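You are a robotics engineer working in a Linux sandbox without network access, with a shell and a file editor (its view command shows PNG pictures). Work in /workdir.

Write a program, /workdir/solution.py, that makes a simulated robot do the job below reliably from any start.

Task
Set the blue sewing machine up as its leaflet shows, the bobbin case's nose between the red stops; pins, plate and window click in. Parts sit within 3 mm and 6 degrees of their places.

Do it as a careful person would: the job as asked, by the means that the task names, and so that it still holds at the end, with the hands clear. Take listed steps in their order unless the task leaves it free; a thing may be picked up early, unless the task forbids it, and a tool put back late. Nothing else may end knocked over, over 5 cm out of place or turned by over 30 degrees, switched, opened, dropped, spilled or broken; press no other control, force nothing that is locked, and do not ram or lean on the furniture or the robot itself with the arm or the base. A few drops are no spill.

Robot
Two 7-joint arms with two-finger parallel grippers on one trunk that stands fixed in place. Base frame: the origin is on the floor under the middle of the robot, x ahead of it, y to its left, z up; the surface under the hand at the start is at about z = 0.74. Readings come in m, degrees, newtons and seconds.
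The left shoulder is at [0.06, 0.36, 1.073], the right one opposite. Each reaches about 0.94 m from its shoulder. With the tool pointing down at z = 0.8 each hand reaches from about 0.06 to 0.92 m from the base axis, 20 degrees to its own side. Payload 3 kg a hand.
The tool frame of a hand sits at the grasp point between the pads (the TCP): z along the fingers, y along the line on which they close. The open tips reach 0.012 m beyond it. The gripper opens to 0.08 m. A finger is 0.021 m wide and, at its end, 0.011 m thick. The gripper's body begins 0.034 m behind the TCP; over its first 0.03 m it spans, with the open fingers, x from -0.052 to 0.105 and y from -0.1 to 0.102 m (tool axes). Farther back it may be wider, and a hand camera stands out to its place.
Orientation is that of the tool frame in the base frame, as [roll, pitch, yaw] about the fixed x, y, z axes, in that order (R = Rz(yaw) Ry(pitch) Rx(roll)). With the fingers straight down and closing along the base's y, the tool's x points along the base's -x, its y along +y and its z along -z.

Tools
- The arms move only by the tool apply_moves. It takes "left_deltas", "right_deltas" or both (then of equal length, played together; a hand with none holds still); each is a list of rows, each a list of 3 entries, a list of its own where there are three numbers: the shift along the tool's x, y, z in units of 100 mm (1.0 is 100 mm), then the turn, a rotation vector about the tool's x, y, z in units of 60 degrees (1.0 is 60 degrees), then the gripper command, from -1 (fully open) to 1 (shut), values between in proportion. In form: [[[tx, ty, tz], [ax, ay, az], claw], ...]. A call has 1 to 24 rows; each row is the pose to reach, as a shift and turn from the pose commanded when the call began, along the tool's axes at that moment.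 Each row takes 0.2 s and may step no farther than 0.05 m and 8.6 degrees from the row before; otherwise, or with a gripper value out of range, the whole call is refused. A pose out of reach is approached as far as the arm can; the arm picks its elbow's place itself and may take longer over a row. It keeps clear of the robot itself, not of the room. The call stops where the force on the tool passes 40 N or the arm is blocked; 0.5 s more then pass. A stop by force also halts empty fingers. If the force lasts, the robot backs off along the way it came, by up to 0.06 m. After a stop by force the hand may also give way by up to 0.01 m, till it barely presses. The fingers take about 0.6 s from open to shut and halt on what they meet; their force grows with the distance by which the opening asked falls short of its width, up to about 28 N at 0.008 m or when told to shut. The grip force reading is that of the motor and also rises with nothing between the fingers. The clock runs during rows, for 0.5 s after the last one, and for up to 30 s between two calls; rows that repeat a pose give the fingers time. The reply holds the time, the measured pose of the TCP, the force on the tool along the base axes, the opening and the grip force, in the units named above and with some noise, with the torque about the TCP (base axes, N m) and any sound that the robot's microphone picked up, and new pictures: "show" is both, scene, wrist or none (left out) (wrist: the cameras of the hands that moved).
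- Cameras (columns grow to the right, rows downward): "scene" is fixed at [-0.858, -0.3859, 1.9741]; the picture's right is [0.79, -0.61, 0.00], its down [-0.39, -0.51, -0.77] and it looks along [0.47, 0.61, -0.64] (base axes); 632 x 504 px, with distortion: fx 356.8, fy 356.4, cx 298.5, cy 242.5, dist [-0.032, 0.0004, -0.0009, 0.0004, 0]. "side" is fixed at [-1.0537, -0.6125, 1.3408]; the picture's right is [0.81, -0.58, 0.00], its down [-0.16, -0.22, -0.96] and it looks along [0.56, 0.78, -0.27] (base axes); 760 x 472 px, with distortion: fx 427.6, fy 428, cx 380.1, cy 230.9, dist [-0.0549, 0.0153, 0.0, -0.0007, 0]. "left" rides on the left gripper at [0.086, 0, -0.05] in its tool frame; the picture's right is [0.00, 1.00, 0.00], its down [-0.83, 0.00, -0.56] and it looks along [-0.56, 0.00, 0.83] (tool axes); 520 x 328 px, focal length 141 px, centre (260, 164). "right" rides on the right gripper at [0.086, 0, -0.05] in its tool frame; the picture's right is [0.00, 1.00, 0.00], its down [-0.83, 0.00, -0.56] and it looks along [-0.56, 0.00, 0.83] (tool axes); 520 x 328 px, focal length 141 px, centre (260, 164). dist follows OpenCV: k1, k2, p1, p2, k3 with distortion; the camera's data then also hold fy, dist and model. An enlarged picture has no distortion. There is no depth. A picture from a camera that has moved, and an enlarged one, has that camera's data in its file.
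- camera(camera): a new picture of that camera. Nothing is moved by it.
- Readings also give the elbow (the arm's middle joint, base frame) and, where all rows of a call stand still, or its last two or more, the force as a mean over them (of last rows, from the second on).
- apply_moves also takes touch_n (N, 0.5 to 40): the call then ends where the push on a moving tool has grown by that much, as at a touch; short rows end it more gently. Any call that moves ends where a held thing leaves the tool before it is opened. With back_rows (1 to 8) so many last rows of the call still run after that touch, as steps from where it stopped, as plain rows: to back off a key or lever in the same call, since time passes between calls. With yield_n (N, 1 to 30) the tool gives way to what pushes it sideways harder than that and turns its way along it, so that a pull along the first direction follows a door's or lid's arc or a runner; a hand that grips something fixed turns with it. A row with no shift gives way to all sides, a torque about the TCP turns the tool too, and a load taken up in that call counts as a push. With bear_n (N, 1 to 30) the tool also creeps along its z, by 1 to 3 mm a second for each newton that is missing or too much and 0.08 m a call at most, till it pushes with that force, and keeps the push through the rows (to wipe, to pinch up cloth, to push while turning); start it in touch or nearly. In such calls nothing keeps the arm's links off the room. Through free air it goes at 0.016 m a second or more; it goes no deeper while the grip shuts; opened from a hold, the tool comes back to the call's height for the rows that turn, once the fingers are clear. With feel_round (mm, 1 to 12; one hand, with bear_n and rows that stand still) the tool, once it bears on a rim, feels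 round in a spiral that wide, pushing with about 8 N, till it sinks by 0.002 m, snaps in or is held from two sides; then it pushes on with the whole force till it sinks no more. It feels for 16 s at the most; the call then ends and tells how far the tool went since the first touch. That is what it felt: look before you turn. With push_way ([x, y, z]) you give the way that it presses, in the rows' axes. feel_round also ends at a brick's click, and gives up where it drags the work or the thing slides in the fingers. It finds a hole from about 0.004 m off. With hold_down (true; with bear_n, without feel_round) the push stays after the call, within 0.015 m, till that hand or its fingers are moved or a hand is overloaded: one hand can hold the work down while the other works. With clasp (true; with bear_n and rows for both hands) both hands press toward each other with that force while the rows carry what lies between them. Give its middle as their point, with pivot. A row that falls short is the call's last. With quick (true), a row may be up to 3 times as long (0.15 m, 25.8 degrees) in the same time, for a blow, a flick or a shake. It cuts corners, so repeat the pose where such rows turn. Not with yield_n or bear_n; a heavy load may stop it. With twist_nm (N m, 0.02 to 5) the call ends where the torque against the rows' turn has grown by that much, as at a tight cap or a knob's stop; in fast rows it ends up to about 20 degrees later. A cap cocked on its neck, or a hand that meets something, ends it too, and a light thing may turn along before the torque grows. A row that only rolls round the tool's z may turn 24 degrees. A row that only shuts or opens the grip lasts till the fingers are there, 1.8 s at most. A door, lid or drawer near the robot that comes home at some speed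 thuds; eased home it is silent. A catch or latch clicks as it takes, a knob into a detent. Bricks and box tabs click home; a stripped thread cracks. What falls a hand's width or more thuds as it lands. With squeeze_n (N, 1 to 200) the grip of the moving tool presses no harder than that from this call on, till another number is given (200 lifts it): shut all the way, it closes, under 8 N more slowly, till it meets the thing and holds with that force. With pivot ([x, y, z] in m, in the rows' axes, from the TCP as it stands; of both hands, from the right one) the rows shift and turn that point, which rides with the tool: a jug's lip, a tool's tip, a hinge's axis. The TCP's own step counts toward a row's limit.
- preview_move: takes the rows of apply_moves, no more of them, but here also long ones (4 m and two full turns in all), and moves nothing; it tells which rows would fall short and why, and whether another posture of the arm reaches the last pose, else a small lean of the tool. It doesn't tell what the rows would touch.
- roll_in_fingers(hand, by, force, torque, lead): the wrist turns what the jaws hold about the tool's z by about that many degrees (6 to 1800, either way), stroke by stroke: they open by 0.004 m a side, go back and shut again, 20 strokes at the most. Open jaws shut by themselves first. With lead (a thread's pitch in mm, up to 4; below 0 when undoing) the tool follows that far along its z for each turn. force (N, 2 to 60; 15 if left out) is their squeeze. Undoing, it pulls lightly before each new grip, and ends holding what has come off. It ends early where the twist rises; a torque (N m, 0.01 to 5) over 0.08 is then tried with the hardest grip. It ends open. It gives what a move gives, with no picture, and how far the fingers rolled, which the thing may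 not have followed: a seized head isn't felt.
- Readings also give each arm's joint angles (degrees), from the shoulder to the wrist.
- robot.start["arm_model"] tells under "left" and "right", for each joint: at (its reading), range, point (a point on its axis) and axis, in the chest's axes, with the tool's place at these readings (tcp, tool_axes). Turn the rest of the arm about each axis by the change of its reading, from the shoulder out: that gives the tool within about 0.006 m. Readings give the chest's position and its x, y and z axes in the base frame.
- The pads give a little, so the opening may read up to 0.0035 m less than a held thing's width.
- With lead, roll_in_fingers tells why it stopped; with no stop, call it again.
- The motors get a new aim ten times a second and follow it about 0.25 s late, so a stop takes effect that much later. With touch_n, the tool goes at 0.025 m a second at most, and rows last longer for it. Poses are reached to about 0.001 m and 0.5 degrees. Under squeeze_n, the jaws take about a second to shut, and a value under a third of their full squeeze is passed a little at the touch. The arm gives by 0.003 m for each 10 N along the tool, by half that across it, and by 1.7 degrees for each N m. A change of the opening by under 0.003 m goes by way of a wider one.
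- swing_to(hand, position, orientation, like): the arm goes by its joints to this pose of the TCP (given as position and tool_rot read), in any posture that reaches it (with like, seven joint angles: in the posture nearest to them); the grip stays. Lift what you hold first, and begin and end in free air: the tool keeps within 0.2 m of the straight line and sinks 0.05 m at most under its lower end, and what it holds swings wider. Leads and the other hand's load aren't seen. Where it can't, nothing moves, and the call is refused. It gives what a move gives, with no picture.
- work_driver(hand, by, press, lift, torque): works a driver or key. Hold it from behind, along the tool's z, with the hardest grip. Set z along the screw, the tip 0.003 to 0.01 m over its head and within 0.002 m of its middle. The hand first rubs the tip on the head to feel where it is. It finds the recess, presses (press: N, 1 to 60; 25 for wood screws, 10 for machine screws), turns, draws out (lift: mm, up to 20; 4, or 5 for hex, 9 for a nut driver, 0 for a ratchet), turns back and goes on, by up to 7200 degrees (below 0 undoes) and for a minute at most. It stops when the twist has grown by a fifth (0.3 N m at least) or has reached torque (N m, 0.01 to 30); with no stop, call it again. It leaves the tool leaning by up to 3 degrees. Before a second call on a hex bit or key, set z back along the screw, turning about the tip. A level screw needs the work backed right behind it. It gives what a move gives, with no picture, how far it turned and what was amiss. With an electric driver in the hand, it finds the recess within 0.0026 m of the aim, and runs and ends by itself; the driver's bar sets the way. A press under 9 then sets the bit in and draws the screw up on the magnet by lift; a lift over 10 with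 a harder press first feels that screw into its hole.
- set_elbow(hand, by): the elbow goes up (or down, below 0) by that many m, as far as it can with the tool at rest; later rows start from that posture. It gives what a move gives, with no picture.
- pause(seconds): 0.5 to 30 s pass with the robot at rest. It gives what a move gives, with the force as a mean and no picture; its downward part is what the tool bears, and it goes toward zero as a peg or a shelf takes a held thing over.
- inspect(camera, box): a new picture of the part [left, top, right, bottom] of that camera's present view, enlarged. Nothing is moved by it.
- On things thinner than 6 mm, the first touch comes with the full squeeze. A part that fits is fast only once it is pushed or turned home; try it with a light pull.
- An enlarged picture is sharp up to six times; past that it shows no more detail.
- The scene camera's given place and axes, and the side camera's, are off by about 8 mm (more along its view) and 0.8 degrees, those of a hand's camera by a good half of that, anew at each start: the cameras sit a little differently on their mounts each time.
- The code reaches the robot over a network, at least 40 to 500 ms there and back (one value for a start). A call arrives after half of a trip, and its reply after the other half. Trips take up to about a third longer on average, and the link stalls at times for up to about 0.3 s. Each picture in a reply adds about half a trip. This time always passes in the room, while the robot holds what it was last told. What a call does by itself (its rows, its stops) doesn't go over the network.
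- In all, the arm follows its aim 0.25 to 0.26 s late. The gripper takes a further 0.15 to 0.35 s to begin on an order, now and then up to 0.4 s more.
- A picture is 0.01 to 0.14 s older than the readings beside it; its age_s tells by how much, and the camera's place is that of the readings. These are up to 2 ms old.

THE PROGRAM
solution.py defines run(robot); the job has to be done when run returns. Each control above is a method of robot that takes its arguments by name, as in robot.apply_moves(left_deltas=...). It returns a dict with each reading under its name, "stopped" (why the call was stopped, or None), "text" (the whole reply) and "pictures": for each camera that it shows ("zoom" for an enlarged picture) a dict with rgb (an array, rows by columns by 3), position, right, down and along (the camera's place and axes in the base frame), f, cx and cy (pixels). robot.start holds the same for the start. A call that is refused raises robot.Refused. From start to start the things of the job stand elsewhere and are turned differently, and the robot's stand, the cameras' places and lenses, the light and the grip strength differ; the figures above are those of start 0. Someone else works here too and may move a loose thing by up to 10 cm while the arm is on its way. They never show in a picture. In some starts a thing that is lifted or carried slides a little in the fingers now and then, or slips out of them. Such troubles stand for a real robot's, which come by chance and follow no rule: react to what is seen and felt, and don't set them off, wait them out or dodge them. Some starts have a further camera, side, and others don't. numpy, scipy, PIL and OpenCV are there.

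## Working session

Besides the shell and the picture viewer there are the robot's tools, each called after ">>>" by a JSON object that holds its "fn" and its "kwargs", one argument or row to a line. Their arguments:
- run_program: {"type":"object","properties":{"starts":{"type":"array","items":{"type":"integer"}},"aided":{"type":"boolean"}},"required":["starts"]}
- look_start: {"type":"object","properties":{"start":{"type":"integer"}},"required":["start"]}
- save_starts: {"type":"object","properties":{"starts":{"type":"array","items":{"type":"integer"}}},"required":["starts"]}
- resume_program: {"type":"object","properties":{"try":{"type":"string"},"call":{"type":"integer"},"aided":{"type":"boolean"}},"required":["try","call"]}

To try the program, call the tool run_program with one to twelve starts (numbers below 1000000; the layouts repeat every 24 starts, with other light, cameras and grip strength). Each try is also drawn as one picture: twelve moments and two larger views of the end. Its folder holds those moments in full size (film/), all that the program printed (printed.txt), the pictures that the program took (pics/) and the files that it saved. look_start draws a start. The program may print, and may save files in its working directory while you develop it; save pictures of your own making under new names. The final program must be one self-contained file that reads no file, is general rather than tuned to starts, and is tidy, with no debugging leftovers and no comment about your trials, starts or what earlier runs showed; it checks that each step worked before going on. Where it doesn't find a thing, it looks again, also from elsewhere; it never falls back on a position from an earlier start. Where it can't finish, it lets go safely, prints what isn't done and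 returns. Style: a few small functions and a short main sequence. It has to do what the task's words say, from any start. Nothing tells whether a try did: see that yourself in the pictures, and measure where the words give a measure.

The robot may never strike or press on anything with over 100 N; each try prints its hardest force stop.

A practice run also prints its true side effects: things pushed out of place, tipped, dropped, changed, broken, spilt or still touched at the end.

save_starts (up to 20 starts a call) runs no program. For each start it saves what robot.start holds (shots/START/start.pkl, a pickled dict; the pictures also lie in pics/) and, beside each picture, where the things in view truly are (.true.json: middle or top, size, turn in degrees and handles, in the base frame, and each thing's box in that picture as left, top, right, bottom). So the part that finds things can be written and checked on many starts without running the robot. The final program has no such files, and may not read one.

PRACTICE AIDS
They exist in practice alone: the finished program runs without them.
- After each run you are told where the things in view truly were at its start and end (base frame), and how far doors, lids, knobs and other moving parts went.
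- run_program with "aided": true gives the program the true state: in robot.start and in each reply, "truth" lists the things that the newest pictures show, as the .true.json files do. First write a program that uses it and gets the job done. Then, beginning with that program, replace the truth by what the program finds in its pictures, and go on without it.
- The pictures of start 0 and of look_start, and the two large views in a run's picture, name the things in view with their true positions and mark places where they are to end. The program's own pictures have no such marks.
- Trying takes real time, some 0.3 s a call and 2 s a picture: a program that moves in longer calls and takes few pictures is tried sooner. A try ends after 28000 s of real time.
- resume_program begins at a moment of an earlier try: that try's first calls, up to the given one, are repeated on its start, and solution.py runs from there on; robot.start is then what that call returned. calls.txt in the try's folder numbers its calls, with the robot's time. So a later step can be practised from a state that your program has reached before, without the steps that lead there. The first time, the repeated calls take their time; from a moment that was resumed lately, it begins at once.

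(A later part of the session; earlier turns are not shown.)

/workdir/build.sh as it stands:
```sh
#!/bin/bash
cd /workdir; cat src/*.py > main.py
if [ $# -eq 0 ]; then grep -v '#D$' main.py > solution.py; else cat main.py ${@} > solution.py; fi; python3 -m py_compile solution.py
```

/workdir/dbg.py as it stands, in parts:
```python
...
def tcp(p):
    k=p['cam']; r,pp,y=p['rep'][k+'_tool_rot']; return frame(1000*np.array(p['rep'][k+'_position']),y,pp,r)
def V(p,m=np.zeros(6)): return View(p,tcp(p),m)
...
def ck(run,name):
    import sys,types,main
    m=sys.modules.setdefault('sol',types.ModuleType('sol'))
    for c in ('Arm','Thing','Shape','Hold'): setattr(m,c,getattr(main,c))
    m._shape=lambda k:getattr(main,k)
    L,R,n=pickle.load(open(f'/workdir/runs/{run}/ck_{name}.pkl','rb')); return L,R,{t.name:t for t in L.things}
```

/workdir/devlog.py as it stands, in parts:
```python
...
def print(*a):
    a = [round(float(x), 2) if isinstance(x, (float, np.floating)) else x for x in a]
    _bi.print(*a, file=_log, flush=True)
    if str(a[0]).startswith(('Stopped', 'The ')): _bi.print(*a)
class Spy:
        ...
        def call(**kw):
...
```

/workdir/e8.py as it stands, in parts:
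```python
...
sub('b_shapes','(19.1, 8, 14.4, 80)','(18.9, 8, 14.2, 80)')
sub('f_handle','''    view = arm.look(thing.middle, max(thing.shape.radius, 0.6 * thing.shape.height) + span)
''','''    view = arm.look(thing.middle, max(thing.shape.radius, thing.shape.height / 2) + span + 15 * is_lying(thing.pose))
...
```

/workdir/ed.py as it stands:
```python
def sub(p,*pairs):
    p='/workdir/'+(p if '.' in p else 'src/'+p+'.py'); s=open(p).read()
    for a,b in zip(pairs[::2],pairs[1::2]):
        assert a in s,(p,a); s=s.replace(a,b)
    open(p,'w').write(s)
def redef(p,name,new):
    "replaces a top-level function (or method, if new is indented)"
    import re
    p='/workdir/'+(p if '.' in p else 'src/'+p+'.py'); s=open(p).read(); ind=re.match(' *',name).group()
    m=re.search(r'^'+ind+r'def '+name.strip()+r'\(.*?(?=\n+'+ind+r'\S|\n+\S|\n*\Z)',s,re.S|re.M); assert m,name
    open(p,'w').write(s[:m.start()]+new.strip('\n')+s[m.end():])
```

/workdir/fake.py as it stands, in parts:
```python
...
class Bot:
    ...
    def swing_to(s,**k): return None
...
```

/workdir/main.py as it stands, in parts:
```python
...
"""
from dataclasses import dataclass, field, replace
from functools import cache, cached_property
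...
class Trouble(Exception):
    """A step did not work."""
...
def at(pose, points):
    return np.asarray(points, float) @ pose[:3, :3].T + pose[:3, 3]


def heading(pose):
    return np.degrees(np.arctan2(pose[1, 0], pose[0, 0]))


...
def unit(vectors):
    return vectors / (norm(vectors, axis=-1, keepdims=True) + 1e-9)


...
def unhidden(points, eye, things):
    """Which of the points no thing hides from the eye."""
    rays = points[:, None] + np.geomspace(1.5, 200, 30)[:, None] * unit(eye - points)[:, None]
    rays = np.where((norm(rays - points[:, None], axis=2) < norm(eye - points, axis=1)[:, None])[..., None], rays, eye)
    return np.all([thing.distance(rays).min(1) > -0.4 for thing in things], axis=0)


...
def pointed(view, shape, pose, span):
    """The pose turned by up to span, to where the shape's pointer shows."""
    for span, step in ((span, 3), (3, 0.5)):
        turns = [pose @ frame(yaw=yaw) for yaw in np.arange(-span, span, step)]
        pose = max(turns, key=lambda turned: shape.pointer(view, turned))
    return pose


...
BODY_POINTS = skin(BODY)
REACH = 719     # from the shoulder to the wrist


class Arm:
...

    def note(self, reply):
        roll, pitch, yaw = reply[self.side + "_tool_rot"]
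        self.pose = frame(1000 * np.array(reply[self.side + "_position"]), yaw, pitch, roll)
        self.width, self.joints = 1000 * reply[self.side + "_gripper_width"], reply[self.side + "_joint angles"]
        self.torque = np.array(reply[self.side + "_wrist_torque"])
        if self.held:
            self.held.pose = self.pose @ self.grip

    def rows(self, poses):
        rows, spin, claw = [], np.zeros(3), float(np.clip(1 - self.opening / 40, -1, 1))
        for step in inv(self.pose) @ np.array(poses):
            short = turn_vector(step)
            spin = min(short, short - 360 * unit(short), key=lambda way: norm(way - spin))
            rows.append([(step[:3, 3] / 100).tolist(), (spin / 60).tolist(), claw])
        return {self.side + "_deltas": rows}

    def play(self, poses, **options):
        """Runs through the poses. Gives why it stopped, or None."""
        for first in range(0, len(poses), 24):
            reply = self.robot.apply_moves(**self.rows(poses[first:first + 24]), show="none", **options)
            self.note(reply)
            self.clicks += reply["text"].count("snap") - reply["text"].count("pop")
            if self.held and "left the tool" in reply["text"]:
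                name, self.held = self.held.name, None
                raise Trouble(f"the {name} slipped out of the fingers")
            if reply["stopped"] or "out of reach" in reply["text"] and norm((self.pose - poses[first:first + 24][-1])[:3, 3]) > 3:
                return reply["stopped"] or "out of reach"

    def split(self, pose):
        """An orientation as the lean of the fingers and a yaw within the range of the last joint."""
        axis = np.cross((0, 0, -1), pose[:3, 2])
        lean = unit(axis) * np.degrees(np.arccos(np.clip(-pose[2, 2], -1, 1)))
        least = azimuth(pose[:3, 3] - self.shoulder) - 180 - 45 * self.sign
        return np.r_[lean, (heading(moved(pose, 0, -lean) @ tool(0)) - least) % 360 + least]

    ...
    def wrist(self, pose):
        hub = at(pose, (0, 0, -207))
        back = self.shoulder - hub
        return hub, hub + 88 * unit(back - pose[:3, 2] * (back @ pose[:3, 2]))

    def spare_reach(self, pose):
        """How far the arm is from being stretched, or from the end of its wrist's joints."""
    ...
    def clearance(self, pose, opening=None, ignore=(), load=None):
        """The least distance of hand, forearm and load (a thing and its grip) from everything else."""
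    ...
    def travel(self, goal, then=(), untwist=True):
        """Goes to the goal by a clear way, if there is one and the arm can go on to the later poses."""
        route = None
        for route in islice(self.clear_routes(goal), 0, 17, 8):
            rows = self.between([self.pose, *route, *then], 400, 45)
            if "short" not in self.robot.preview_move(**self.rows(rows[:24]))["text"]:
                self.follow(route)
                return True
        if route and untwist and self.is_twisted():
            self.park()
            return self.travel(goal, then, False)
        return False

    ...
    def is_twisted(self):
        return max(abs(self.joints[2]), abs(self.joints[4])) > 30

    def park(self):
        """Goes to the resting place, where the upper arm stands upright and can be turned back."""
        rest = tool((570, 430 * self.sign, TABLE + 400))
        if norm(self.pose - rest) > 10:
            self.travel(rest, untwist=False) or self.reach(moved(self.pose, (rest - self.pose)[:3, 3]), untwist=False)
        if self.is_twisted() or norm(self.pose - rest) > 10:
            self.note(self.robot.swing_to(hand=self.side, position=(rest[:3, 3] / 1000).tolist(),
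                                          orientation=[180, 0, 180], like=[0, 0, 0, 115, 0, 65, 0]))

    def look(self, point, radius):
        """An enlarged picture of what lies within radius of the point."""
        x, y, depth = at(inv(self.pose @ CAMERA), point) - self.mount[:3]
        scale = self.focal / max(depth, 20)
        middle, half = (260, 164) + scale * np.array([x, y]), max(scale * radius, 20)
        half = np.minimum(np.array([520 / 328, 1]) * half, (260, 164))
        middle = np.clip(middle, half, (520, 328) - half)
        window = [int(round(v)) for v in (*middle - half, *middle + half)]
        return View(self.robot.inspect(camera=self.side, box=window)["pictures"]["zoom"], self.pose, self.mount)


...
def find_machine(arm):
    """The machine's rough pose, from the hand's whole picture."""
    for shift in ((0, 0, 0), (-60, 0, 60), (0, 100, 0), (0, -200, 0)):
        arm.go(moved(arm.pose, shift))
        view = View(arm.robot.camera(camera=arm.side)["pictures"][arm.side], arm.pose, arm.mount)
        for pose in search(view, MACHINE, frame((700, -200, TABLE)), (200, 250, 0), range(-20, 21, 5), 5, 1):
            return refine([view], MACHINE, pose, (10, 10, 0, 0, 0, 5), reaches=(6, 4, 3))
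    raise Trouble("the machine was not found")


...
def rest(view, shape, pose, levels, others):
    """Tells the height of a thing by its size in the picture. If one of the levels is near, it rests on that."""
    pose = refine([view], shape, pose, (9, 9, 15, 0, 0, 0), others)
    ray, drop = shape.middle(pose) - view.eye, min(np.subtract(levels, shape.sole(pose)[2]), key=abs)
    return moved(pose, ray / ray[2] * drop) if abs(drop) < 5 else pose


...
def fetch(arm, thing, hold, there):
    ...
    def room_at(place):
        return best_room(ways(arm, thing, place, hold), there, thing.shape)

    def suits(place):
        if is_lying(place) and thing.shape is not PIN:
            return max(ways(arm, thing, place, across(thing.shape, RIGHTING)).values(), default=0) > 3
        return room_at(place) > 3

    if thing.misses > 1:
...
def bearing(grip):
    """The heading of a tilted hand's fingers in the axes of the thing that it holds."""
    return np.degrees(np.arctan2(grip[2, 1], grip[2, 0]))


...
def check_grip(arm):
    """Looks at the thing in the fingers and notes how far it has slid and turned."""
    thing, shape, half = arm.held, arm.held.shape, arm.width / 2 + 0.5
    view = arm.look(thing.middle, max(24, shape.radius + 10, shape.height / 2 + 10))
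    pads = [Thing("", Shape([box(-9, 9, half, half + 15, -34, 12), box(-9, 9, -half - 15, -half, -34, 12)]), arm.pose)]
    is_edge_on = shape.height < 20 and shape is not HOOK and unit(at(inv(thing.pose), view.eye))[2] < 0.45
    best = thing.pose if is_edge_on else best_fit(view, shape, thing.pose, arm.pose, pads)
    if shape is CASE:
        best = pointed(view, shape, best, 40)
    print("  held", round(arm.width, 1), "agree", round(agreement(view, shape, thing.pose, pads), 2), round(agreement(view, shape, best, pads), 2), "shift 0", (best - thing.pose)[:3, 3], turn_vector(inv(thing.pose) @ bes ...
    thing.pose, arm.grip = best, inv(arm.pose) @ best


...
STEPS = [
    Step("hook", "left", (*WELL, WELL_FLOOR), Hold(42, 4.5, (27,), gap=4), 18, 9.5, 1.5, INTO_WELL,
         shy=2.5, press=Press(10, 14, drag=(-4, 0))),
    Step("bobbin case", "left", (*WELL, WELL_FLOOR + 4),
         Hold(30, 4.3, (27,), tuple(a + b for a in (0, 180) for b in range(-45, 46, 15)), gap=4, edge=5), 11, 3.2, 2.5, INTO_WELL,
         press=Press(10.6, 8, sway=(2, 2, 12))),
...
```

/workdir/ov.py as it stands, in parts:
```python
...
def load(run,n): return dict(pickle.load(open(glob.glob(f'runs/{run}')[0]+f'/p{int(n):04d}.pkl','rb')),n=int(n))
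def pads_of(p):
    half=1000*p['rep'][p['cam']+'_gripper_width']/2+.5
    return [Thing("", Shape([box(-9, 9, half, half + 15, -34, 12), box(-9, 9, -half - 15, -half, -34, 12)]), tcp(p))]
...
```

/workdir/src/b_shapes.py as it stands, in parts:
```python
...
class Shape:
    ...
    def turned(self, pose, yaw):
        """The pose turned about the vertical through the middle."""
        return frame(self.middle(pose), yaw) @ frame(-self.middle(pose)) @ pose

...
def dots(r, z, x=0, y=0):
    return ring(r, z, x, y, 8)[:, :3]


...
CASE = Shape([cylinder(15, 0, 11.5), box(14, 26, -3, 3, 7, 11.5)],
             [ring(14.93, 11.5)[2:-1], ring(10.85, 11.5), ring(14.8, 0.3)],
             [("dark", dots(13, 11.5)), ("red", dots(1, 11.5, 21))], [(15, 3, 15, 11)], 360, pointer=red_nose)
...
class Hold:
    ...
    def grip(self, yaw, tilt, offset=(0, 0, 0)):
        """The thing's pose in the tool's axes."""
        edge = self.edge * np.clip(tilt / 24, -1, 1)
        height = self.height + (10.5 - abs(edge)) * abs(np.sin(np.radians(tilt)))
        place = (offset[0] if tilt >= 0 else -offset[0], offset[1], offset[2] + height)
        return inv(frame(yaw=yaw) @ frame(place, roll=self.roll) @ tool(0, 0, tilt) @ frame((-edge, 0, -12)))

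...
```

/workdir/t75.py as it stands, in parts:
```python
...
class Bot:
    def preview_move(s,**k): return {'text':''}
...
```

```bash
cd /workdir && cat devlog.py d1.py; cat lg.sh sm.sh; for s in 114 132; do echo == $s; tail -25 runs/058_start$s/log.txt | cut -c1-260; done
```

```text
import pickle as _pk, time as _time, builtins as _bi, traceback as _tb
np.set_printoptions(suppress=True, linewidth=170, precision=2)
_log = open('log.txt', 'w')
def print(*a):
    a = [round(float(x), 2) if isinstance(x, (float, np.floating)) else x for x in a]
    _bi.print(*a, file=_log, flush=True)
    if str(a[0]).startswith(('Stopped', 'The ')): _bi.print(*a)
class Spy:
    "logs every picture with its readings"
    def __init__(s, r, n=0): s.r, s.n, s.start, s.Refused, s.last = r, n, r.start, r.Refused, r.start
    def __getattr__(s, name):
        def call(**kw):
            rep = getattr(s.r, name)(**kw); s.n += 1
            if 'left_position' in rep: s.last = rep
            for k, p in rep.get('pictures', {}).items():
                arm = ARMS.get(kw.get('camera', k))
                extra = dict(mount=arm.mount, things={t.name: t.pose for t in arm.things}, held=arm.held and arm.held.name) if arm else {}
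                _pk.dump(dict(p, cam=kw.get('camera', k), rep={a: b for a, b in s.last.items() if a != 'pictures'}, truth=rep.get('truth'), **extra), open(f'p{s.n:04d}.pkl', 'wb'))
                print(f'   [{s.n}] pic')
            note = ' / '.join(l for l in rep['text'].split('\n') if not l.startswith(('clock', 'left_', 'right_', 'chest', 'left joints', 'right joints', 'truth', 'stops so far', 'hardest press')))
            if name not in ('inspect', 'camera') and note and not (name == 'preview_move' and 'short' not in note): print(f'   [{s.n}] ' + note.replace('the force on the tool changed by as much as was asked', 'touch').split('; the commanded')[0][:200])
            if 'passed its limit' in rep['text'] or 'blocked' in rep['text']:
                for k in ('left', 'right'):
                    if k + '_deltas' in kw: print('   at', 1000 * np.array(rep[k + '_position']), rep[k + '_tool_rot'], 'F', rep[k + '_force'], 'T', rep[k + '_wrist_torque'], 'J', rep[k + '_joint angles'], 'E', rep[k + '_elbow'])
            return rep
        return call
ARMS = {}
_init = Arm.__init__
def _new(self, robot, side, things): _init(self, robot, side, things); ARMS[side] = self
Arm.__init__ = _new
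def dump(name):
    left, right = ARMS['left'], ARMS['right']; robot = left.robot
    left.robot = right.robot = None
    _pk.dump((left, right, robot.n), open(f"ck_{name.replace(' ', '')}.pkl", "wb"))
    left.robot = right.robot = robot
    print(f"== {name}: call {robot.n}, clock {robot.last['clock']:.0f}, cpu {_time.process_time():.0f}")
def restore(path, robot):
    left, right, n = _pk.load(open(path, "rb"))
    robot = Spy(robot, n)
    for arm in left, right: arm.robot = robot; arm.note(robot.start); ARMS[arm.side] = arm
    return left, right, {t.name: t for t in left.things}
import sys as _sys, types as _types
_m = _sys.modules.setdefault('sol', _types.ModuleType('sol'))
for _c in (Arm, Thing, Shape, Hold): _c.__module__ = 'sol'; setattr(_m, _c.__name__, _c)
SHAPES = {k: v for k, v in globals().items() if isinstance(v, Shape)}
Shape.__reduce__ = lambda s: (_shape, ([k for k, v in SHAPES.items() if v is s][0],))
def _shape(k): return SHAPES[k]
_shape.__module__ = 'sol'; _m._shape = _shape
_carry_out, _run = carry_out, run
def carry_out(arm, part, *a):
    dump(part.name); _carry_out(arm, part, *a)
_free = prepare
def prepare(*a):
    dump('push' if a[0] is push_out else 'clear'); _free(*a)
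def run(robot):
    _run(Spy(robot)); dump('end')
def resume(robot, run, name, last=None):
    left, right, T = restore(f"/workdir/runs/{run}/ck_{name.replace(' ', '')}.pkl", robot)
    names = [s.name for s in STEPS]
    try:
        if name == 'push': prepare(push_out, right, T['spool'], T['cone']); name = 'right pin'
        for step in STEPS[names.index(name):names.index(last) + 1 if last else None]:
            carry_out(ARMS[step.side], T[step.name], step, seat_of(step, T))
    except Trouble as trouble: print('Stopped:', trouble)
    withdraw(left); withdraw(right); dump('end')
#!/bin/bash
# lg.sh run from [to] : part of a log without the noise
awk -v a="== $2" -v b="== ${3:-zzzz}" 'index($0,a)==1{p=1} index($0,b)==1{p=0} p' runs/$1/log.txt | grep -v -E "^ +\[[0-9]+\] (stopped in row [0-9]+ \([a-z]+ hand\): touch)$" | awk '/^ +\[[0-9]+\] pic$/{printf "%s", $1; next} {print}' | cut -c1-${W:-170}
#!/bin/bash
# sm.sh run : one line per step
python3 - "$@" <<'P'
import sys,re,glob
for d in sorted(glob.glob(f'/workdir/runs/{sys.argv[1]}*'),key=lambda d:int(d.split('start')[1])):
    print('--',d.split('/')[-1])
    t=open(d+'/log.txt').read()
    for part in re.split(r'^== ',t,flags=re.M)[1:]:
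        L=part.split('\n'); name=L[0].split(':')[0]; call=re.search(r'call (\d+), clock (\d+)',L[0]); o=f'{name[-9:]:9s} {call[1]:>3s} '
        for l in L[1:]:
            n=[round(float(x),1) for x in re.findall(r'-?\d+\.?\d*',l)]
            if l.startswith('  measure'): o+=f'm{np3(n)} ' if 0 else f'm({n[0]:g},{n[1]:g},{n[2]:g};{n[3]:g};{l.split()[-1]}) '
            elif l.startswith('  held'): o+=f'h({n[1]:g}>{n[2]:g};{n[4]:g},{n[5]:g},{n[6]:g}) '
            elif l.startswith('  lowered'): o+=f'L({n[0]:g},{n[1]:g},{n[2]:g}) '
            elif l.startswith('  pressed'): o+=f'P({n[2]:g}) '
            elif l.startswith('  put down'): o+='PUT '
            elif l.startswith(('Trying','Stopped')): o+='!!'+l.split(': ',1)[1][:60]+' '
            elif l.startswith('spot'): o+='s'+' '.join(l.split()[-4:])+' '
            if 'heard' in l: o+=l.split('heard: ')[1].split(' /')[0].upper()+' '
            if 'N' in l and 'passed' in l: o+='FORCE '
        print(o)
P
== 114
  measure spool [-2.21 -1.61  0.  ] 0.0 0.62
  shove 11.99 [163.2  -13.56   6.67  27.  ]
  shove 12.0 [166.69 -16.77  10.03  27.  ]
   [407] pic
  measure spool [-0.36 -1.43  0.  ] 0.0 0.68
  shove 11.98 [172.63  -6.41  20.21  27.  ]
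  shove 11.86 [183.08  -7.08  20.38  27.08]
   [412] pic
  measure spool [-7.19 -0.58  0.  ] 0.0 0.86
  shove 11.99 [179.34  -9.24   7.42  27.01]
  shove 11.34 [185.75 -13.89   7.61  27.38]
   [418] pic
  measure spool [ 0.74 -1.12  0.  ] 0.0 0.62
   [424] pic
  held 26.5 agree 0.87 0.87 shift 0 [0. 0. 0.] [0. 0. 0.]
   [426] stopped in row 4 (right hand): touch
  put down [ 0.68 -0.74  0.25]
== right pin: call 428, clock 931, cpu 173
  left way (0, 40, (0, 0, 0)) 12.0 (0, 40, (0, 0, 0)) 12.0
   [434] pic
  measure right pin [-1.92 -0.14  0.  ] -0.0 0.87
  width 4.5
   [443] pic
  held 4.5 agree 0.25 0.25 shift 0 [0. 0. 0.] [-0. -0.  0.]
  width 5.0
== 132
  measure right felt [ 0.48 -0.91  0.  ] 0.0 0.93
  width 44.8
   [478] pic
  held 44.8 agree 0.55 0.85 shift 0 [-0.27 -0.91 -0.05] [ 0.31  0.   -0.  ]
   [480] stopped in row 6 (left hand): touch
  put down [-0.09 -0.32  0.07]
  right way (60, -5, (0, 0, 0)) 5.5 (60, -5, (0, 0, 0)) 11.4
   [488] pic
  measure right felt [-0.74  0.71  0.  ] -0.0 0.99
  width 44.4
   [497] pic
  held 44.4 agree 0.54 0.76 shift 0 [ 0.53  0.66 -0.04] [ 0.1  -0.06 -0.  ]
  lowered [-0.68  0.81 33.96]
  lowered [ 0.52 -0.89 34.06]
   [509] pic
  measure right felt [ 0.19 -0.33  0.  ] -0.0 0.93
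== spool: call 509, clock 1071, cpu 238
  left way (270, np.float64(43.61459816883558), (np.float64(0.9393744066316028), np.float64(0.5497522856040113), np.float64(0.0))) 2.1 (270, np.float64(43.61459816883558), (np.float64(0.9393744066316028), np.float64(0.5497522856040113), np.float64(0.0))) 12.0
   [514] pic
  measure spool [ 0.01 -0.12  0.  ] 0.0 0.98
  width 26.6
   [525] pic
  held 26.7 agree 0.3 0.61 shift 0 [0.27 0.38 0.53] [4.77 0.   0.67]
   [527] stopped in row 8 (left hand): touch
  put down [-0.03  0.67  0.95]
```

```bash
cd /workdir && W=220 ./lg.sh 058_start100 "bobbin case" end | head -70
```

```text
== bobbin case: call 89, clock 125, cpu 27
  left way (-45, 15, (0, 0, 0)) 11.4 (-45, 15, (0, 0, 0)) 10.1
[94]  measure bobbin case [-0.65 -0.17  0.  ] -0.5 0.91
  width 28.4
[103]  held 28.4 agree 0.17 0.16 shift 0 [0. 0. 0.] [  0.   0. -15.]
  put down [ 0.29 -0.08 -0.5 ]
  left way (0, 27, (0, 0, 0)) 5.4 (0, 27, (0, 0, 0)) 12
[110]  measure bobbin case [ 1.59 -1.11  0.  ] 6.5 0.89
Trying again: the fingers met something above the bobbin case.
[120]spot bobbin case 0.86[-68. 209.   6.] 0.61[-68. 215.   6.]
[123]  measure bobbin case [ 0.26 -0.05  0.  ] 0.5 0.94
  left way (-45, 27, (0, 0, 0)) 6.9 (-45, 27, (0, 0, 0)) 9.0
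[126]  measure bobbin case [-0.09 -0.07  0.  ] -0.5 0.89
  width 28.1
[135]  held 28.1 agree 0.6 0.6 shift 0 [0. 0. 0.] [ 0. -0. -7.]
  put down [-0.59 -1.07  0.2 ]
  left way (0, 27, (0, 0, 0)) 5.4 (0, 27, (0, 0, 0)) 12
[142]  measure bobbin case [-0.54 -0.84  0.  ] 7.5 0.93
Trying again: the fingers met something above the bobbin case.
[152]spot bobbin case 0.85[-70. 209.   6.] 0.59[-72. 216.   6.]
[155]  measure bobbin case [-0.04  0.1   0.  ] -0.0 0.91
  left way (-45, 27, (0, 0, 0)) 7.1 (-45, 27, (0, 0, 0)) 9.0
[158]  measure bobbin case [0.01 0.03 0.  ] -0.5 0.92
  width 27.9
[167]  held 27.9 agree 0.46 0.45 shift 0 [0. 0. 0.] [  0.    0.  -10.5]
  put down [-0.41 -0.27 -0.4 ]
  left way (0, 27, (0, 0, 0)) 5.4 (0, 27, (0, 0, 0)) 12
[174]  measure bobbin case [-0.23 -0.84  0.  ] 11.0 0.91
Trying again: the fingers met something above the bobbin case.
[184]spot bobbin case 0.85[-70. 209.   6.]
[187]  measure bobbin case [0.09 0.17 0.  ] 0.0 0.91
  left way (-45, 27, (0, 0, 0)) 6.6 (-45, 27, (0, 0, 0)) 9.0
[190]  measure bobbin case [-0.24  0.27  0.  ] -1.0 0.9
  width 28.1
[199]  held 28.1 agree 0.52 0.53 shift 0 [0. 0. 0.] [-0.  -0.  -8.5]
  put down [-0.07 -0.5  -0.  ]
  left way (0, 27, (0, 0, 0)) 5.4 (0, 27, (0, 0, 0)) 12
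[206]  measure bobbin case [ 0.08 -0.7   0.  ] 9.0 0.91
Trying again: the fingers met something above the bobbin case.
[216]spot bobbin case 0.83[-70. 210.   6.] 0.66[-70. 216.   6.]
[219]  measure bobbin case [-0.11 -0.2   0.  ] 0.0 0.92
  left way (-45, 27, (0, 0, 0)) 7.1 (-45, 27, (0, 0, 0)) 9.0
[222]  measure bobbin case [0.23 0.3  0.  ] -0.5 0.88
  width 27.9
[231]  held 27.9 agree 0.47 0.47 shift 0 [0. 0. 0.] [ 0.  0. -9.]
  put down [-0.16  0.74 -0.1 ]
  left way (0, 27, (0, 0, 0)) 5.4 (0, 27, (0, 0, 0)) 12
[238]  measure bobbin case [-0.3   0.22  0.  ] 9.5 0.91
Trying again: the fingers met something above the bobbin case.
[248]spot bobbin case 0.86[-70. 211.   6.] 0.63[-70. 216.   6.]
[251]  measure bobbin case [-0.41 -0.45  0.  ] -0.0 0.91
  left way (-45, 27, (0, 0, 0)) 7.6 (-45, 27, (0, 0, 0)) 9.0
[254]  measure bobbin case [0.24 0.46 0.  ] -0.5 0.88
  width 28.2
[263]  held 28.2 agree 0.54 0.52 shift 0 [0. 0. 0.] [-0.  -0.  -8.5]
  put down [0.34 0.65 0.2 ]
  left way (0, 27, (0, 0, 0)) 5.4 (0, 27, (0, 0, 0)) 12
[270]  measure bobbin case [0.87 1.04 0.  ] 9.0 0.9
Trying again: the fingers met something above the bobbin case.
[280]spot bobbin case 0.84[-69. 211.   6.]
[283]  measure bobbin case [0.3  0.14 0.  ] -0.0 0.9
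  left way (-45, 27, (0, 0, 0)) 8.3 (-45, 27, (0, 0, 0)) 9.0
[286]  measure bobbin case [0.27 0.51 0.  ] -0.5 0.9
  width 28.2
[295]  held 28.2 agree 0.53 0.53 shift 0 [0. 0. 0.] [ -0.   -0.  -10.5]
  put down [-0.23 -1.59  0.1 ]
  left way (0, 27, (0, 0, 0)) 5.4 (0, 27, (0, 0, 0)) 12
[302]  measure bobbin case [-0.35 -1.45  0.  ] 9.5 0.92
Trying again: the fingers met something above the bobbin case.
[312]spot bobbin case 0.88[-70. 209.   6.]
```

```bash
cd /workdir && cat dbg.py; cat ov.py | head -40; sed -n '/== bobbin case/,/\[126\]/p' runs/058_start100/log.txt | cut -c1-220; cat runs/058_start100/calls.txt | sed -n '104,120p' | cut -c1-250
```

```text
"dev helpers"
import pickle,cv2,numpy as np
from main import *
def metre_mount(f):
    m=np.load(f); return np.r_[m[:3]*1000,np.degrees(m[3:])]
def draw(view,items,scale=2,flip=True,label=None):
    im=np.clip(view.rgb,0,255).astype(np.uint8)[...,::-1]
    im=cv2.resize(im,None,fx=scale,fy=scale,interpolation=cv2.INTER_CUBIC)
    for shape,pose in items:
        e=outline(view,shape,pose)
        for u,v in (view.project(at(pose,e[:,:3]))+.5)*scale-.5:
            if abs(u)<1e4 and abs(v)<1e4: cv2.circle(im,(int(u*16),int(v*16)),12,(0,255,0),-1,cv2.LINE_AA,4)
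    if flip: im=im[::-1,::-1].copy()
    if label: cv2.putText(im,label,(3,14),0,.5,(0,255,255),1)
    return im
def tile(ims,cols,out='v/a.png'):
    ims=list(ims)
    while len(ims)%cols: ims.append(ims[0]*0)
    cv2.imwrite(out,np.vstack([np.hstack(ims[i:i+cols]) for i in range(0,len(ims),cols)]))
def load_pic(run,n):
    import json,glob
    f=glob.glob(f'{run}/pics/{n:03d}_*.json')[0]
    d=json.load(open(f)); d['rgb']=cv2.imread(f[:-5]+'.png')[...,::-1]
    return d
import glob
np.set_printoptions(suppress=True,linewidth=170,precision=2)
LAY=pickle.load(open('/workdir/layouts.pkl','rb'))
def pics(run):
    return [dict(pickle.load(open(f,'rb')),n=int(f[-8:-4])) for f in sorted(glob.glob(run+'/p[0-9]*.pkl'))]
def tcp(p):
    k=p['cam']; r,pp,y=p['rep'][k+'_tool_rot']; return frame(1000*np.array(p['rep'][k+'_position']),y,pp,r)
def V(p,m=np.zeros(6)): return View(p,tcp(p),m)
def state(name):
    import sys,types,main
    m=sys.modules.setdefault('sol',types.ModuleType('sol'))
    for c in ('Arm','Thing','Shape','Hold'): setattr(m,c,getattr(main,c))
    m._shape=lambda k:getattr(main,k)
    return pickle.load(open(f'/workdir/ck/{name}.pkl','rb'))
def ck(run,name):
    import sys,types,main
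    m=sys.modules.setdefault('sol',types.ModuleType('sol'))
    for c in ('Arm','Thing','Shape','Hold'): setattr(m,c,getattr(main,c))
    m._shape=lambda k:getattr(main,k)
    L,R,n=pickle.load(open(f'/workdir/runs/{run}/ck_{name}.pkl','rb')); return L,R,{t.name:t for t in L.things}
"ov.py run:n:thing ... : crops with the noted pose (green) and, for held things, the best fit (magenta)"
import sys
from dbg import *
import main
SH=dict(PARTS,**{'left pin':PIN,'right pin':PIN})
def load(run,n): return dict(pickle.load(open(glob.glob(f'runs/{run}')[0]+f'/p{int(n):04d}.pkl','rb')),n=int(n))
def pads_of(p):
    half=1000*p['rep'][p['cam']+'_gripper_width']/2+.5
    return [Thing("", Shape([box(-9, 9, half, half + 15, -34, 12), box(-9, 9, -half - 15, -half, -34, 12)]), tcp(p))]
def paint(v,items,label,scale=1.0):
    im=np.clip(v.rgb*min(2,150/np.percentile(v.rgb,90)),0,255).astype(np.uint8)[...,::-1]
    im=cv2.resize(im,None,fx=scale,fy=scale,interpolation=cv2.INTER_CUBIC)
    for (shape,pose,oth),c in zip(items,((0,255,0),(255,0,255),(0,255,255))):
        for u,w in (v.project(at(pose,outline(v,shape,pose,oth)[:,:3]))+.5)*scale-.5:
            if abs(u)<1e4 and abs(w)<1e4: cv2.circle(im,(int(u*16),int(w*16)),12,c,-1,cv2.LINE_AA,4)
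    im=im[::-1,::-1]; h,w=im.shape[:2]; im=im[:,int(w*.13):int(w*.87)].copy(); cv2.putText(im,label,(3,14),0,.5,(0,255,255),1); return im
if __name__=='__main__':
    ims=[]
    for a in sys.argv[1:]:
        run,n,*name=a.split(':'); p=load(run.replace('_','_start'),n); v=V(p,p['mount']); name=(name or [p['held']])[0]; items=[]
        if name:
            name=[k for k in SH if k.startswith(name) or k.endswith(name)][0]; sh,pose=SH[name],p['things'][name]
            if pose is None: pass
            elif p['held']==name: o=pads_of(p); items=[(sh,pose,o),(sh,best_fit(v,sh,pose,tcp(p),o),o)]
            else: items=[(sh,pose,())]
        ims.append(cv2.resize(paint(v,items,a),(385,328)))
    tile(ims,min(4,len(ims)))
== bobbin case: call 89, clock 125, cpu 27
  left way (-45, 15, (0, 0, 0)) 11.4 (-45, 15, (0, 0, 0)) 10.1
   [94] pic
  measure bobbin case [-0.65 -0.17  0.  ] -0.5 0.91
  width 28.4
   [103] pic
  held 28.4 agree 0.17 0.16 shift 0 [0. 0. 0.] [  0.   0. -15.]
   [105] stopped in row 7 (left hand): touch
  put down [ 0.29 -0.08 -0.5 ]
  left way (0, 27, (0, 0, 0)) 5.4 (0, 27, (0, 0, 0)) 12
   [110] pic
  measure bobbin case [ 1.59 -1.11  0.  ] 6.5 0.89
   [113] stopped in row 7 (left hand): touch
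Trying again: the fingers met something above the bobbin case.
   [120] pic
spot bobbin case 0.86[-68. 209.   6.] 0.61[-68. 215.   6.]
   [123] pic
  measure bobbin case [ 0.26 -0.05  0.  ] 0.5 0.94
  left way (-45, 27, (0, 0, 0)) 6.9 (-45, 27, (0, 0, 0)) 9.0
   [126] pic
104 155.6 s apply_moves
105 157.7 s apply_moves
106 159.1 s apply_moves
107 160.5 s apply_moves
108 160.7 s preview_move
109 162.8 s apply_moves
110 162.9 s inspect
111 163.5 s preview_move
112 165.3 s apply_moves
113 167.4 s apply_moves
114 169.0 s apply_moves
115 169.2 s preview_move
116 173.5 s apply_moves
117 176.5 s swing_to
118 176.7 s preview_move
119 180.2 s apply_moves
120 180.3 s inspect
```

```bash
cd /workdir && cat > t80.py <<'E'
from dbg import *
from ov import load
p=load('058_start100',110)
T=p['things']; M=T['machine']
print('machine',M[:3,3],heading(M))
for k,v in T.items():
    if v is not None: print(k, at(inv(M),v[:3,3]), round(heading(inv(M)@v),1))
p2=load('058_start100',123); c=p2['things']['bobbin case']
p=load('058_start100',126); c=p['things']['bobbin case']; print(at(inv(M),c[:3,3]),heading(inv(M)@c))
L,R,TT=ck('058_start100','bobbincase')
hold=STEPS[1].hold
hand=c@inv(hold.grip(0,27)); print(hand, L.spare_reach(hand))
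TT['bobbin case'].pose=c
for t in L.things:
    if t.name=='bobbin case': continue
    print(t.name, round(L.clearance(hand,38,[o for o in L.things if o is not t]),1))
print(L.wrist(hand), L.split(hand))
E
python3 t80.py; python3 ov.py 058_100:110:case 058_100:126:case 058_100:135:case 058_100:142:case; ls runs/058_start100/film | head -20
```

```text
machine [ 657.94 -199.9   740.  ] 0.10117068795146252
machine [0. 0. 0.] 0.0
leaflet [3.22 1.95 0.  ] 0.9
plate [ 33.51 513.05  13.  ] -1.4
left felt [ 30.09 377.87  13.  ] -0.1
right felt [ 28.62 308.18  13.  ] -0.1
tray [ 31.29 423.08   0.  ] -1.4
spool holder [-120.65  390.96    0.  ] -0.1
cone [-93.6 598.8   0. ] -0.1
window [ 31.19 433.09  13.  ] 179.3
bobbin case [-70. 210.   0.] 0.0
spool [132.69 140.18   0.  ] -0.1
hook [-18.  105.   47.4] 0.0
attachment [124.95 510.12   0.  ] 175.2
pin block [134.15 304.12   0.  ] 0.1
wound bobbin [-61.83 405.67   0.  ] -0.1
bare bobbin [-89.55 477.39   0.  ] -0.1
right pin [134.08 331.62   6.  ] 0.1
left pin [134.22 276.62   6.  ] 0.1
[-67.73 208.92   0.  ] 6.417248449179751
[[ -0.89  -0.11   0.45 588.85]
 [ -0.1    0.99   0.05   8.79]
 [ -0.45   0.    -0.89 759.76]
 [  0.     0.     0.     1.  ]] 98.47789117656366
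machine -2.1
leaflet 17.1
plate 17.1
left felt 17.1
right felt 17.1
tray 17.1
spool holder 17.1
cone 17.1
window 17.1
spool 17.1
hook 8.2
attachment 17.1
pin block 17.1
wound bobbin 17.1
bare bobbin 17.1
right pin 17.1
left pin 17.1
(array([495.49,  -1.88, 944.2 ]), array([442.25,  64.26, 921.07])) [  3.07 -26.83   0.     6.52]
00_0s.png
01_25s.png
02_45s.png
03_88s.png
04_113s.png
05_136s.png
06_174s.png
07_206s.png
08_257s.png
09_320s.png
10_376s.png
11_458s.png
```

View /workdir/v/a.png

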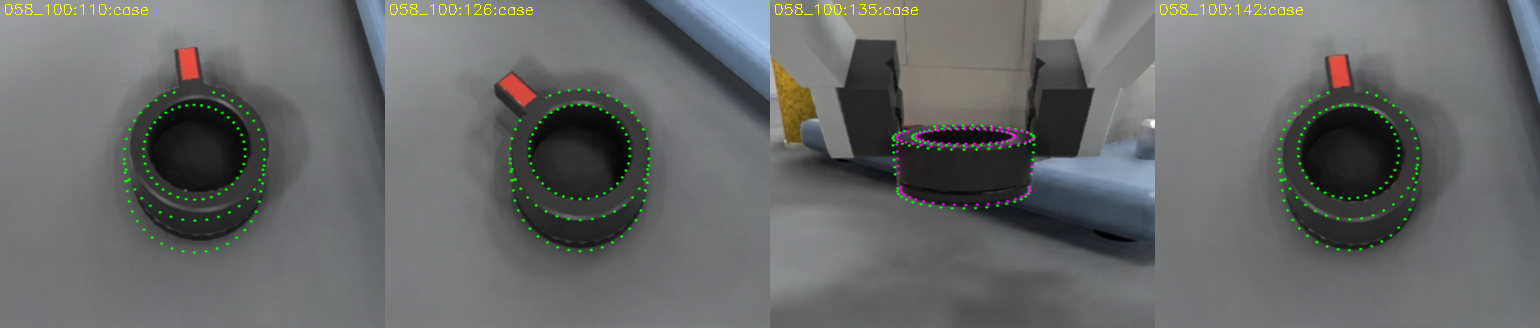

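```bash
cd /workdir && for s in 114 132; do tail -8 runs/058_start$s/calls.txt; tail -12 runs/058_start$s/printed.txt | cut -c1-200; done; python3 - <<'E'
from dbg import *
for s,n in ((114,443),(132,525)):
    p=pickle.load(open(f'runs/058_start{s}/p{n:04d}.pkl','rb')); r=p['rep']
    print({k:r[k] for k in r if k.startswith('left') and ('joint' in k or 'pos' in k or 'rot' in k or 'elbow' in k)})
E
python3 - <<'E'
import pickle
s=pickle.load(open('/workdir/shots/0/start.pkl','rb')) if __import__('os').path.exists('/workdir/shots/0/start.pkl') else None
print(s['arm_model']['left'])
E
```

```text
446 971.5 s apply_moves
447 974.2 s apply_moves
448 976.9 s apply_moves
449 978.7 s apply_moves
450 980.5 s apply_moves
451 982.2 s apply_moves
452 982.6 s preview_move
453 987.0 s apply_moves
    self.note(self.robot.swing_to(hand=self.side, position=(rest[:3, 3] / 1000).tolist(),
              ~~~~~~~~~~~~~~~~~~~^^^^^^^^^^^^^^^^^^^^^^^^^^^^^^^^^^^^^^^^^^^^^^^^^^^^^^^^
                                  orientation=[180, 0, 180], like=[0, 0, 0, 115, 0, 65, 0]))
                                  ^^^^^^^^^^^^^^^^^^^^^^^^^^^^^^^^^^^^^^^^^^^^^^^^^^^^^^^^^
  File "solution.py", line 1705, in call
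    rep = getattr(s.r, name)(**kw); s.n += 1
    return self._answer()
           ~~~~~~~~~~~~^^
Refused: it found no way there; nothing moved
524 1119.3 s apply_moves
525 1119.6 s inspect
526 1121.9 s apply_moves
527 1124.2 s apply_moves
528 1125.8 s apply_moves
529 1128.0 s apply_moves
530 1128.7 s preview_move
531 1132.9 s apply_moves
    self.note(self.robot.swing_to(hand=self.side, position=(rest[:3, 3] / 1000).tolist(),
              ~~~~~~~~~~~~~~~~~~~^^^^^^^^^^^^^^^^^^^^^^^^^^^^^^^^^^^^^^^^^^^^^^^^^^^^^^^^
                                  orientation=[180, 0, 180], like=[0, 0, 0, 115, 0, 65, 0]))
                                  ^^^^^^^^^^^^^^^^^^^^^^^^^^^^^^^^^^^^^^^^^^^^^^^^^^^^^^^^^
  File "solution.py", line 1705, in call
    rep = getattr(s.r, name)(**kw); s.n += 1
    return self._answer()
           ~~~~~~~~~~~~^^
Refused: it found no way there; nothing moved
{'left_position': [0.6076, 0.1434, 0.9411], 'left_tool_rot': [179.5, 50.3, 89.5], 'left_joint angles': [-63.8, 71.9, 78.9, 125.5, -35.0, 33.9, -62.5], 'left_elbow': [0.2683, 0.5971, 1.1565], "left joints allow a turn about the tool's z of": [160.0, -240.0]}
{'left_position': [0.5952, 0.0535, 0.8276], 'left_tool_rot': [169.0, 43.5, 82.7], 'left_joint angles': [-37.9, 62.4, 57.2, 123.8, -33.7, 6.9, -63.7], 'left_elbow': [0.3393, 0.4907, 1.1776], "left joints allow a turn about the tool's z of": [170.0, -260.0]}
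{'at': [1.58, -9.41, 4.17, 133.71, 0.83, 55.67, 5.23], 'range': [[-164.0, 164.0], [-99.0, 99.0], [-164.0, 164.0], [6.0, 174.0], [-164.0, 164.0], [-33.0, 179.0], [-209.0, 119.0]], 'point': [[0.06, 0.36, 0.0], [0.06, 0.36, 0.0], [0.0084, 0.3614, 0.3118], [0.0893, 0.3532, 0.3252], [0.4514, 0.3189, 0.1768], [0.4514, 0.3189, 0.1768], [0.539, 0.3108, 0.0698]], 'axis': [[0.0, 0.0, -1.0], [0.0275, 0.9996, 0.0], [0.1634, -0.0045, -0.9866], [0.0992, 0.995, 0.0119], [-0.8225, 0.0753, 0.5638], [0.0911, 0.9958, 0.0], [-0.0001, 0.0, 1.0]], 'slides': [False, False, False, False, False, False, False], 'tcp': [0.539, 0.3108, -0.0302], 'tool_axes': [[-1.0, 0.0, -0.0001], [0.0, 1.0, 0.0], [0.0001, 0.0, -1.0]]}
```

```bash
cd /workdir && cat > d2.py <<'E'
def run(robot):
    import builtins
    p = builtins.print
    def show(r): p([r[k] for k in ('left_position', 'left_tool_rot', 'left_joint angles', 'left_elbow', 'right_position')])
    r = robot.start; show(r)
    pos = r['left_position']; J = np.array(r['left_joint angles']); goal = np.array([0, 0, 0, 115, 0, 65, 0])
    def sw(name, **kw):
        try:
            r = robot.swing_to(hand='left', **kw); p('OK', name, r['text'][:150].replace('\n', ' / ')); show(r); return r
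        except robot.Refused as e: p('refused', name, e)
    if sw('plain', position=[.57, .43, 1.14], orientation=[180, 0, 180], like=goal.tolist()): return
    for share in (0.5, 0.25):
        r2 = sw(f'share {share}', position=[.57, .43, 1.14], orientation=[180, 0, 180], like=(J + share * (goal - J)).tolist())
        if r2: break
    if sw('plain', position=[.57, .43, 1.14], orientation=[180, 0, 180], like=goal.tolist()): return
    r = robot.set_elbow(hand='left', by=0.2); p(r['text'][:200]); show(r)
    if sw('plain', position=[.57, .43, 1.14], orientation=[180, 0, 180], like=goal.tolist()): return
E
./build.sh devlog.py d1.py d2.py
```

```text
(no output)
```

>>> {"fn": "resume_program", "kwargs": {
  "try": "058_start114",
  "call": 453
}}

```text
start 114: the program ran to its end; ended at 983 s after 1 calls; force stops 0; side effects: sm pin0 is still touched; picture: runs/059_start114/film.png
truly, at the start (base frame, m): rotary hook middle [0.562, -0.002, 0.746], turned -48.0 degrees; bobbin case middle [0.565, 0.091, 0.746], turned 111.0 degrees; wound bobbin middle [0.596, 0.178, 0.746], turned 0.0 degrees; bare bobbin middle [0.604, 0.324, 0.746], turned 42.0 degrees; flat-bed attachment middle [0.784, 0.282, 0.766], turned -96.0 degrees; spool felt middle [0.683, 0.097, 0.755], turned -94.0 degrees; spool felt middle [0.679, 0.027, 0.755], turned -94.0 degrees; sewing cone middle [0.536, 0.266, 0.788], turned -58.0 degrees; thread spool middle [0.809, -0.136, 0.768], turned 70.0 degrees; spool holder middle [0.546, 0.176, 0.746], turned 124.0 degrees; hook plate middle [0.692, 0.231, 0.755], turned -94.0 degrees; bobbin window middle [0.687, 0.151, 0.758], turned -94.0 degrees; spool pin middle [0.775, 0.068, 0.793], turned -87.0 degrees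; spool pin middle [0.778, 0.013, 0.793], turned -87.0 degrees; blue sewing machine middle [0.658, -0.25, 0.869], turned -90.0 degrees; blue sewing machine stitch dial middle [0.665, -0.362, 0.875], turned to 0.0 degrees (shut 0.0, open 240.0)
truly, at the end (base frame, m): rotary hook middle [0.639, -0.145, 0.793], turned -45.0 degrees; bobbin case middle [0.645, -0.146, 0.797], turned -88.0 degrees; wound bobbin middle [0.639, -0.145, 0.8], turned -65.0 degrees; bare bobbin middle [0.604, 0.324, 0.746], turned 42.0 degrees; flat-bed attachment middle [0.798, 0.28, 0.766], turned -91.0 degrees; spool felt middle [0.683, 0.097, 0.755], turned -94.0 degrees; spool felt middle [0.679, 0.027, 0.755], turned -94.0 degrees; sewing cone middle [0.565, -0.041, 0.788], turned -55.0 degrees; thread spool middle [0.755, -0.059, 0.768], turned 60.0 degrees; spool holder middle [0.546, 0.176, 0.746], turned 124.0 degrees; hook plate middle [0.64, -0.147, 0.812], turned -90.0 degrees; bobbin window middle [0.687, 0.151, 0.758], turned -94.0 degrees; spool pin middle [0.606, 0.131, 0.895], turned 179.0 degrees; spool pin middle [0.778, 0.013, 0.793], turned -87.0 degrees; small parts board middle [0.686, 0.141, 0.746], turned -94.0 degrees; spool pin block middle [0.777, 0.041, 0.751], turned -87.0 degrees
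truly, parts that move: blue sewing machine stitch dial turns from 0 (shut) to 240 (open) degrees: 0 at the start, 0 to 0 on the way, 0 at the end; blue sewing machine handwheel turns from 0 (shut) to 360 (open) degrees: 0 at the start, 0 to 0 on the way, -0 at the end
[[0.572, 0.4287, 1.1403], [179.8, 0.1, 179.9], [-110.6, 24.5, 112.6, 116.3, -23.6, 74.9, 10.4], [0.0956, 0.4833, 1.3764], [0.6066, 0.1282, 0.9137]]
OK plain clock: 982.4 / left_position: [0.5698, 0.4299, 1.1398] / left_tool_rot: [-180.0, -0.1, -180.0] / left_force: [-0.4, 0.3, -0.4] / left_wrist_torque: [0.01, 0.0
[[0.5698, 0.4299, 1.1398], [-180.0, -0.1, -180.0], [-9.7, -8.1, 1.8, 117.6, 0.3, 70.6, -8.0], [0.0977, 0.3669, 1.3961], [0.6067, 0.1282, 0.9136]]
```

```bash
cd /workdir && cat > e1.py <<'E'
from ed import *
sub('a_geo','from dataclasses import','from contextlib import suppress\nfrom dataclasses import')
sub('d_arm','''    def note(self, reply):''','''    def call(self, control, **arguments):
        try:
            return getattr(self.robot, control)(**arguments)
        except self.robot.Refused as refusal:
            raise Trouble(f"{control} was refused: {refusal}") from refusal

    def note(self, reply):''')
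sub('d_arm','self.robot.apply_moves(**self.rows(','self.call("apply_moves", **self.rows(')
sub('d_arm','self.robot.preview_move(**self.rows(rows[:24]))','self.call("preview_move", **self.rows(rows[:24]))')
sub('d_arm','self.robot.inspect(camera=self.side, box=window)','self.call("inspect", camera=self.side, box=window)')
sub('e_find','arm.robot.camera(camera=arm.side)','arm.call("camera", camera=arm.side)')
sub('d_arm','''        if self.is_twisted() or norm(self.pose - rest) > 10:
            self.note(self.robot.swing_to(hand=self.side, position=(rest[:3, 3] / 1000).tolist(),
                                          orientation=[180, 0, 180], like=[0, 0, 0, 115, 0, 65, 0]))
''','''        for share in (1, 0.5, 1, 0.25, 0.5, 1):
            if self.is_twisted() or norm(self.pose - rest) > 10:
                like = self.joints + share * (RESTING_JOINTS - self.joints)
                print("  swing", self.side, share, self.joints) #D
                with suppress(Trouble):
                    self.note(self.call("swing_to", hand=self.side, position=(rest[:3, 3] / 1000).tolist(),
                                        orientation=[180, 0, 180], like=like.tolist()))
''')
sub('d_arm','''REACH = 719     # from the shoulder to the wrist
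''','''REACH = 719     # from the shoulder to the wrist
RESTING_JOINTS = np.array([0, 0, 0, 115, 0, 65, 0])
''')
sub('f_handle','''    if shape is CASE:
        best = pointed''','''    if shape is CASE and unhidden(at(best, dots(5, 12, 21)), view.eye, pads).all():
        best = pointed''')
sub('f_handle','''        return room_at(place) > 3
''','''        return all(room_at(thing.shape.turned(place, yaw)) > 3 for yaw in ((0, -8, 8) if thing.shape.period else (0,)))
''')
E
python3 e1.py && ./build.sh devlog.py d1.py && cat > t81.py <<'E'
from dbg import *
from ov import load, pads_of
import glob,re
for d in sorted(glob.glob('runs/05[3-8]_start*')):
    for f in sorted(glob.glob(d+'/p0[01]*.pkl')):
        p=pickle.load(open(f,'rb'))
        if p.get('held')=='bobbin case':
            v=V(p,p['mount']); pose=p['things']['bobbin case']; g=inv(tcp(p))@pose
            print(d[5:],f[-8:-4], round(bearing(g)), unhidden(at(pose,dots(5,12,21)),v.eye,pads_of(p)).astype(int), round(heading(inv(pose)@pointed(v,CASE,pose,40)),1), round(unit(at(inv(pose),v.eye))[2],2))
E
python3 t81.py
```

```text
053_start108 0107 -45 [1 1 1 1 1 1 1 1] -1.5 0.98
053_start108 0126 1 [1 1 1 1 1 1 1 1] 2.0 0.21
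053_start49 0102 0 [1 1 1 1 1 1 1 1] -1.0 0.27
054_start86 0095 0 [1 1 1 1 1 1 1 1] 0.0 0.29
054_start93 0100 -45 [1 1 1 1 1 1 1 1] -0.5 0.9
054_start93 0117 0 [1 1 1 1 1 1 1 1] 0.5 0.26
055_start112 0120 60 [1 1 1 1 1 1 1 1] -3.0 0.58
055_start112 0136 -1 [1 1 1 1 1 1 1 1] -0.5 0.22
055_start117 0100 -45 [0 0 0 1 1 1 1 1] -9.0 0.26
055_start117 0116 -1 [1 1 1 1 1 1 1 1] -3.5 0.26
055_start119 0099 0 [1 1 1 1 1 1 1 1] 0.0 0.29
057_start5 0100 -30 [1 1 1 1 1 1 1 1] -1.0 0.89
057_start5 0117 0 [1 1 1 1 1 1 1 1] 0.5 0.25
057_start7 0101 0 [1 1 1 1 1 1 1 1] 0.5 0.25
057_start9 0098 -1 [1 1 1 1 1 1 1 1] 0.0 0.2
058_start100 0103 -46 [0 0 0 1 1 1 1 1] -15.0 0.43
058_start100 0135 -45 [0 0 0 1 1 1 1 1] -7.0 0.26
058_start100 0167 -45 [0 0 0 1 1 1 1 1] -10.5 0.26
058_start100 0199 -46 [0 0 0 1 1 1 1 1] -8.5 0.25
058_start113 0100 0 [1 1 1 1 1 1 1 1] 0.0 0.3
058_start114 0100 -44 [0 0 0 1 1 1 1 1] -18.0 0.44
058_start114 0134 -45 [0 0 0 1 1 1 1 1] -8.5 0.27
058_start114 0168 -45 [0 0 0 1 1 1 1 1] -8.5 0.28
058_start132 0121 -45 [1 1 1 1 1 1 1 1] -0.0 0.98
058_start132 0140 1 [1 1 1 1 1 1 1 1] -0.5 0.26
```

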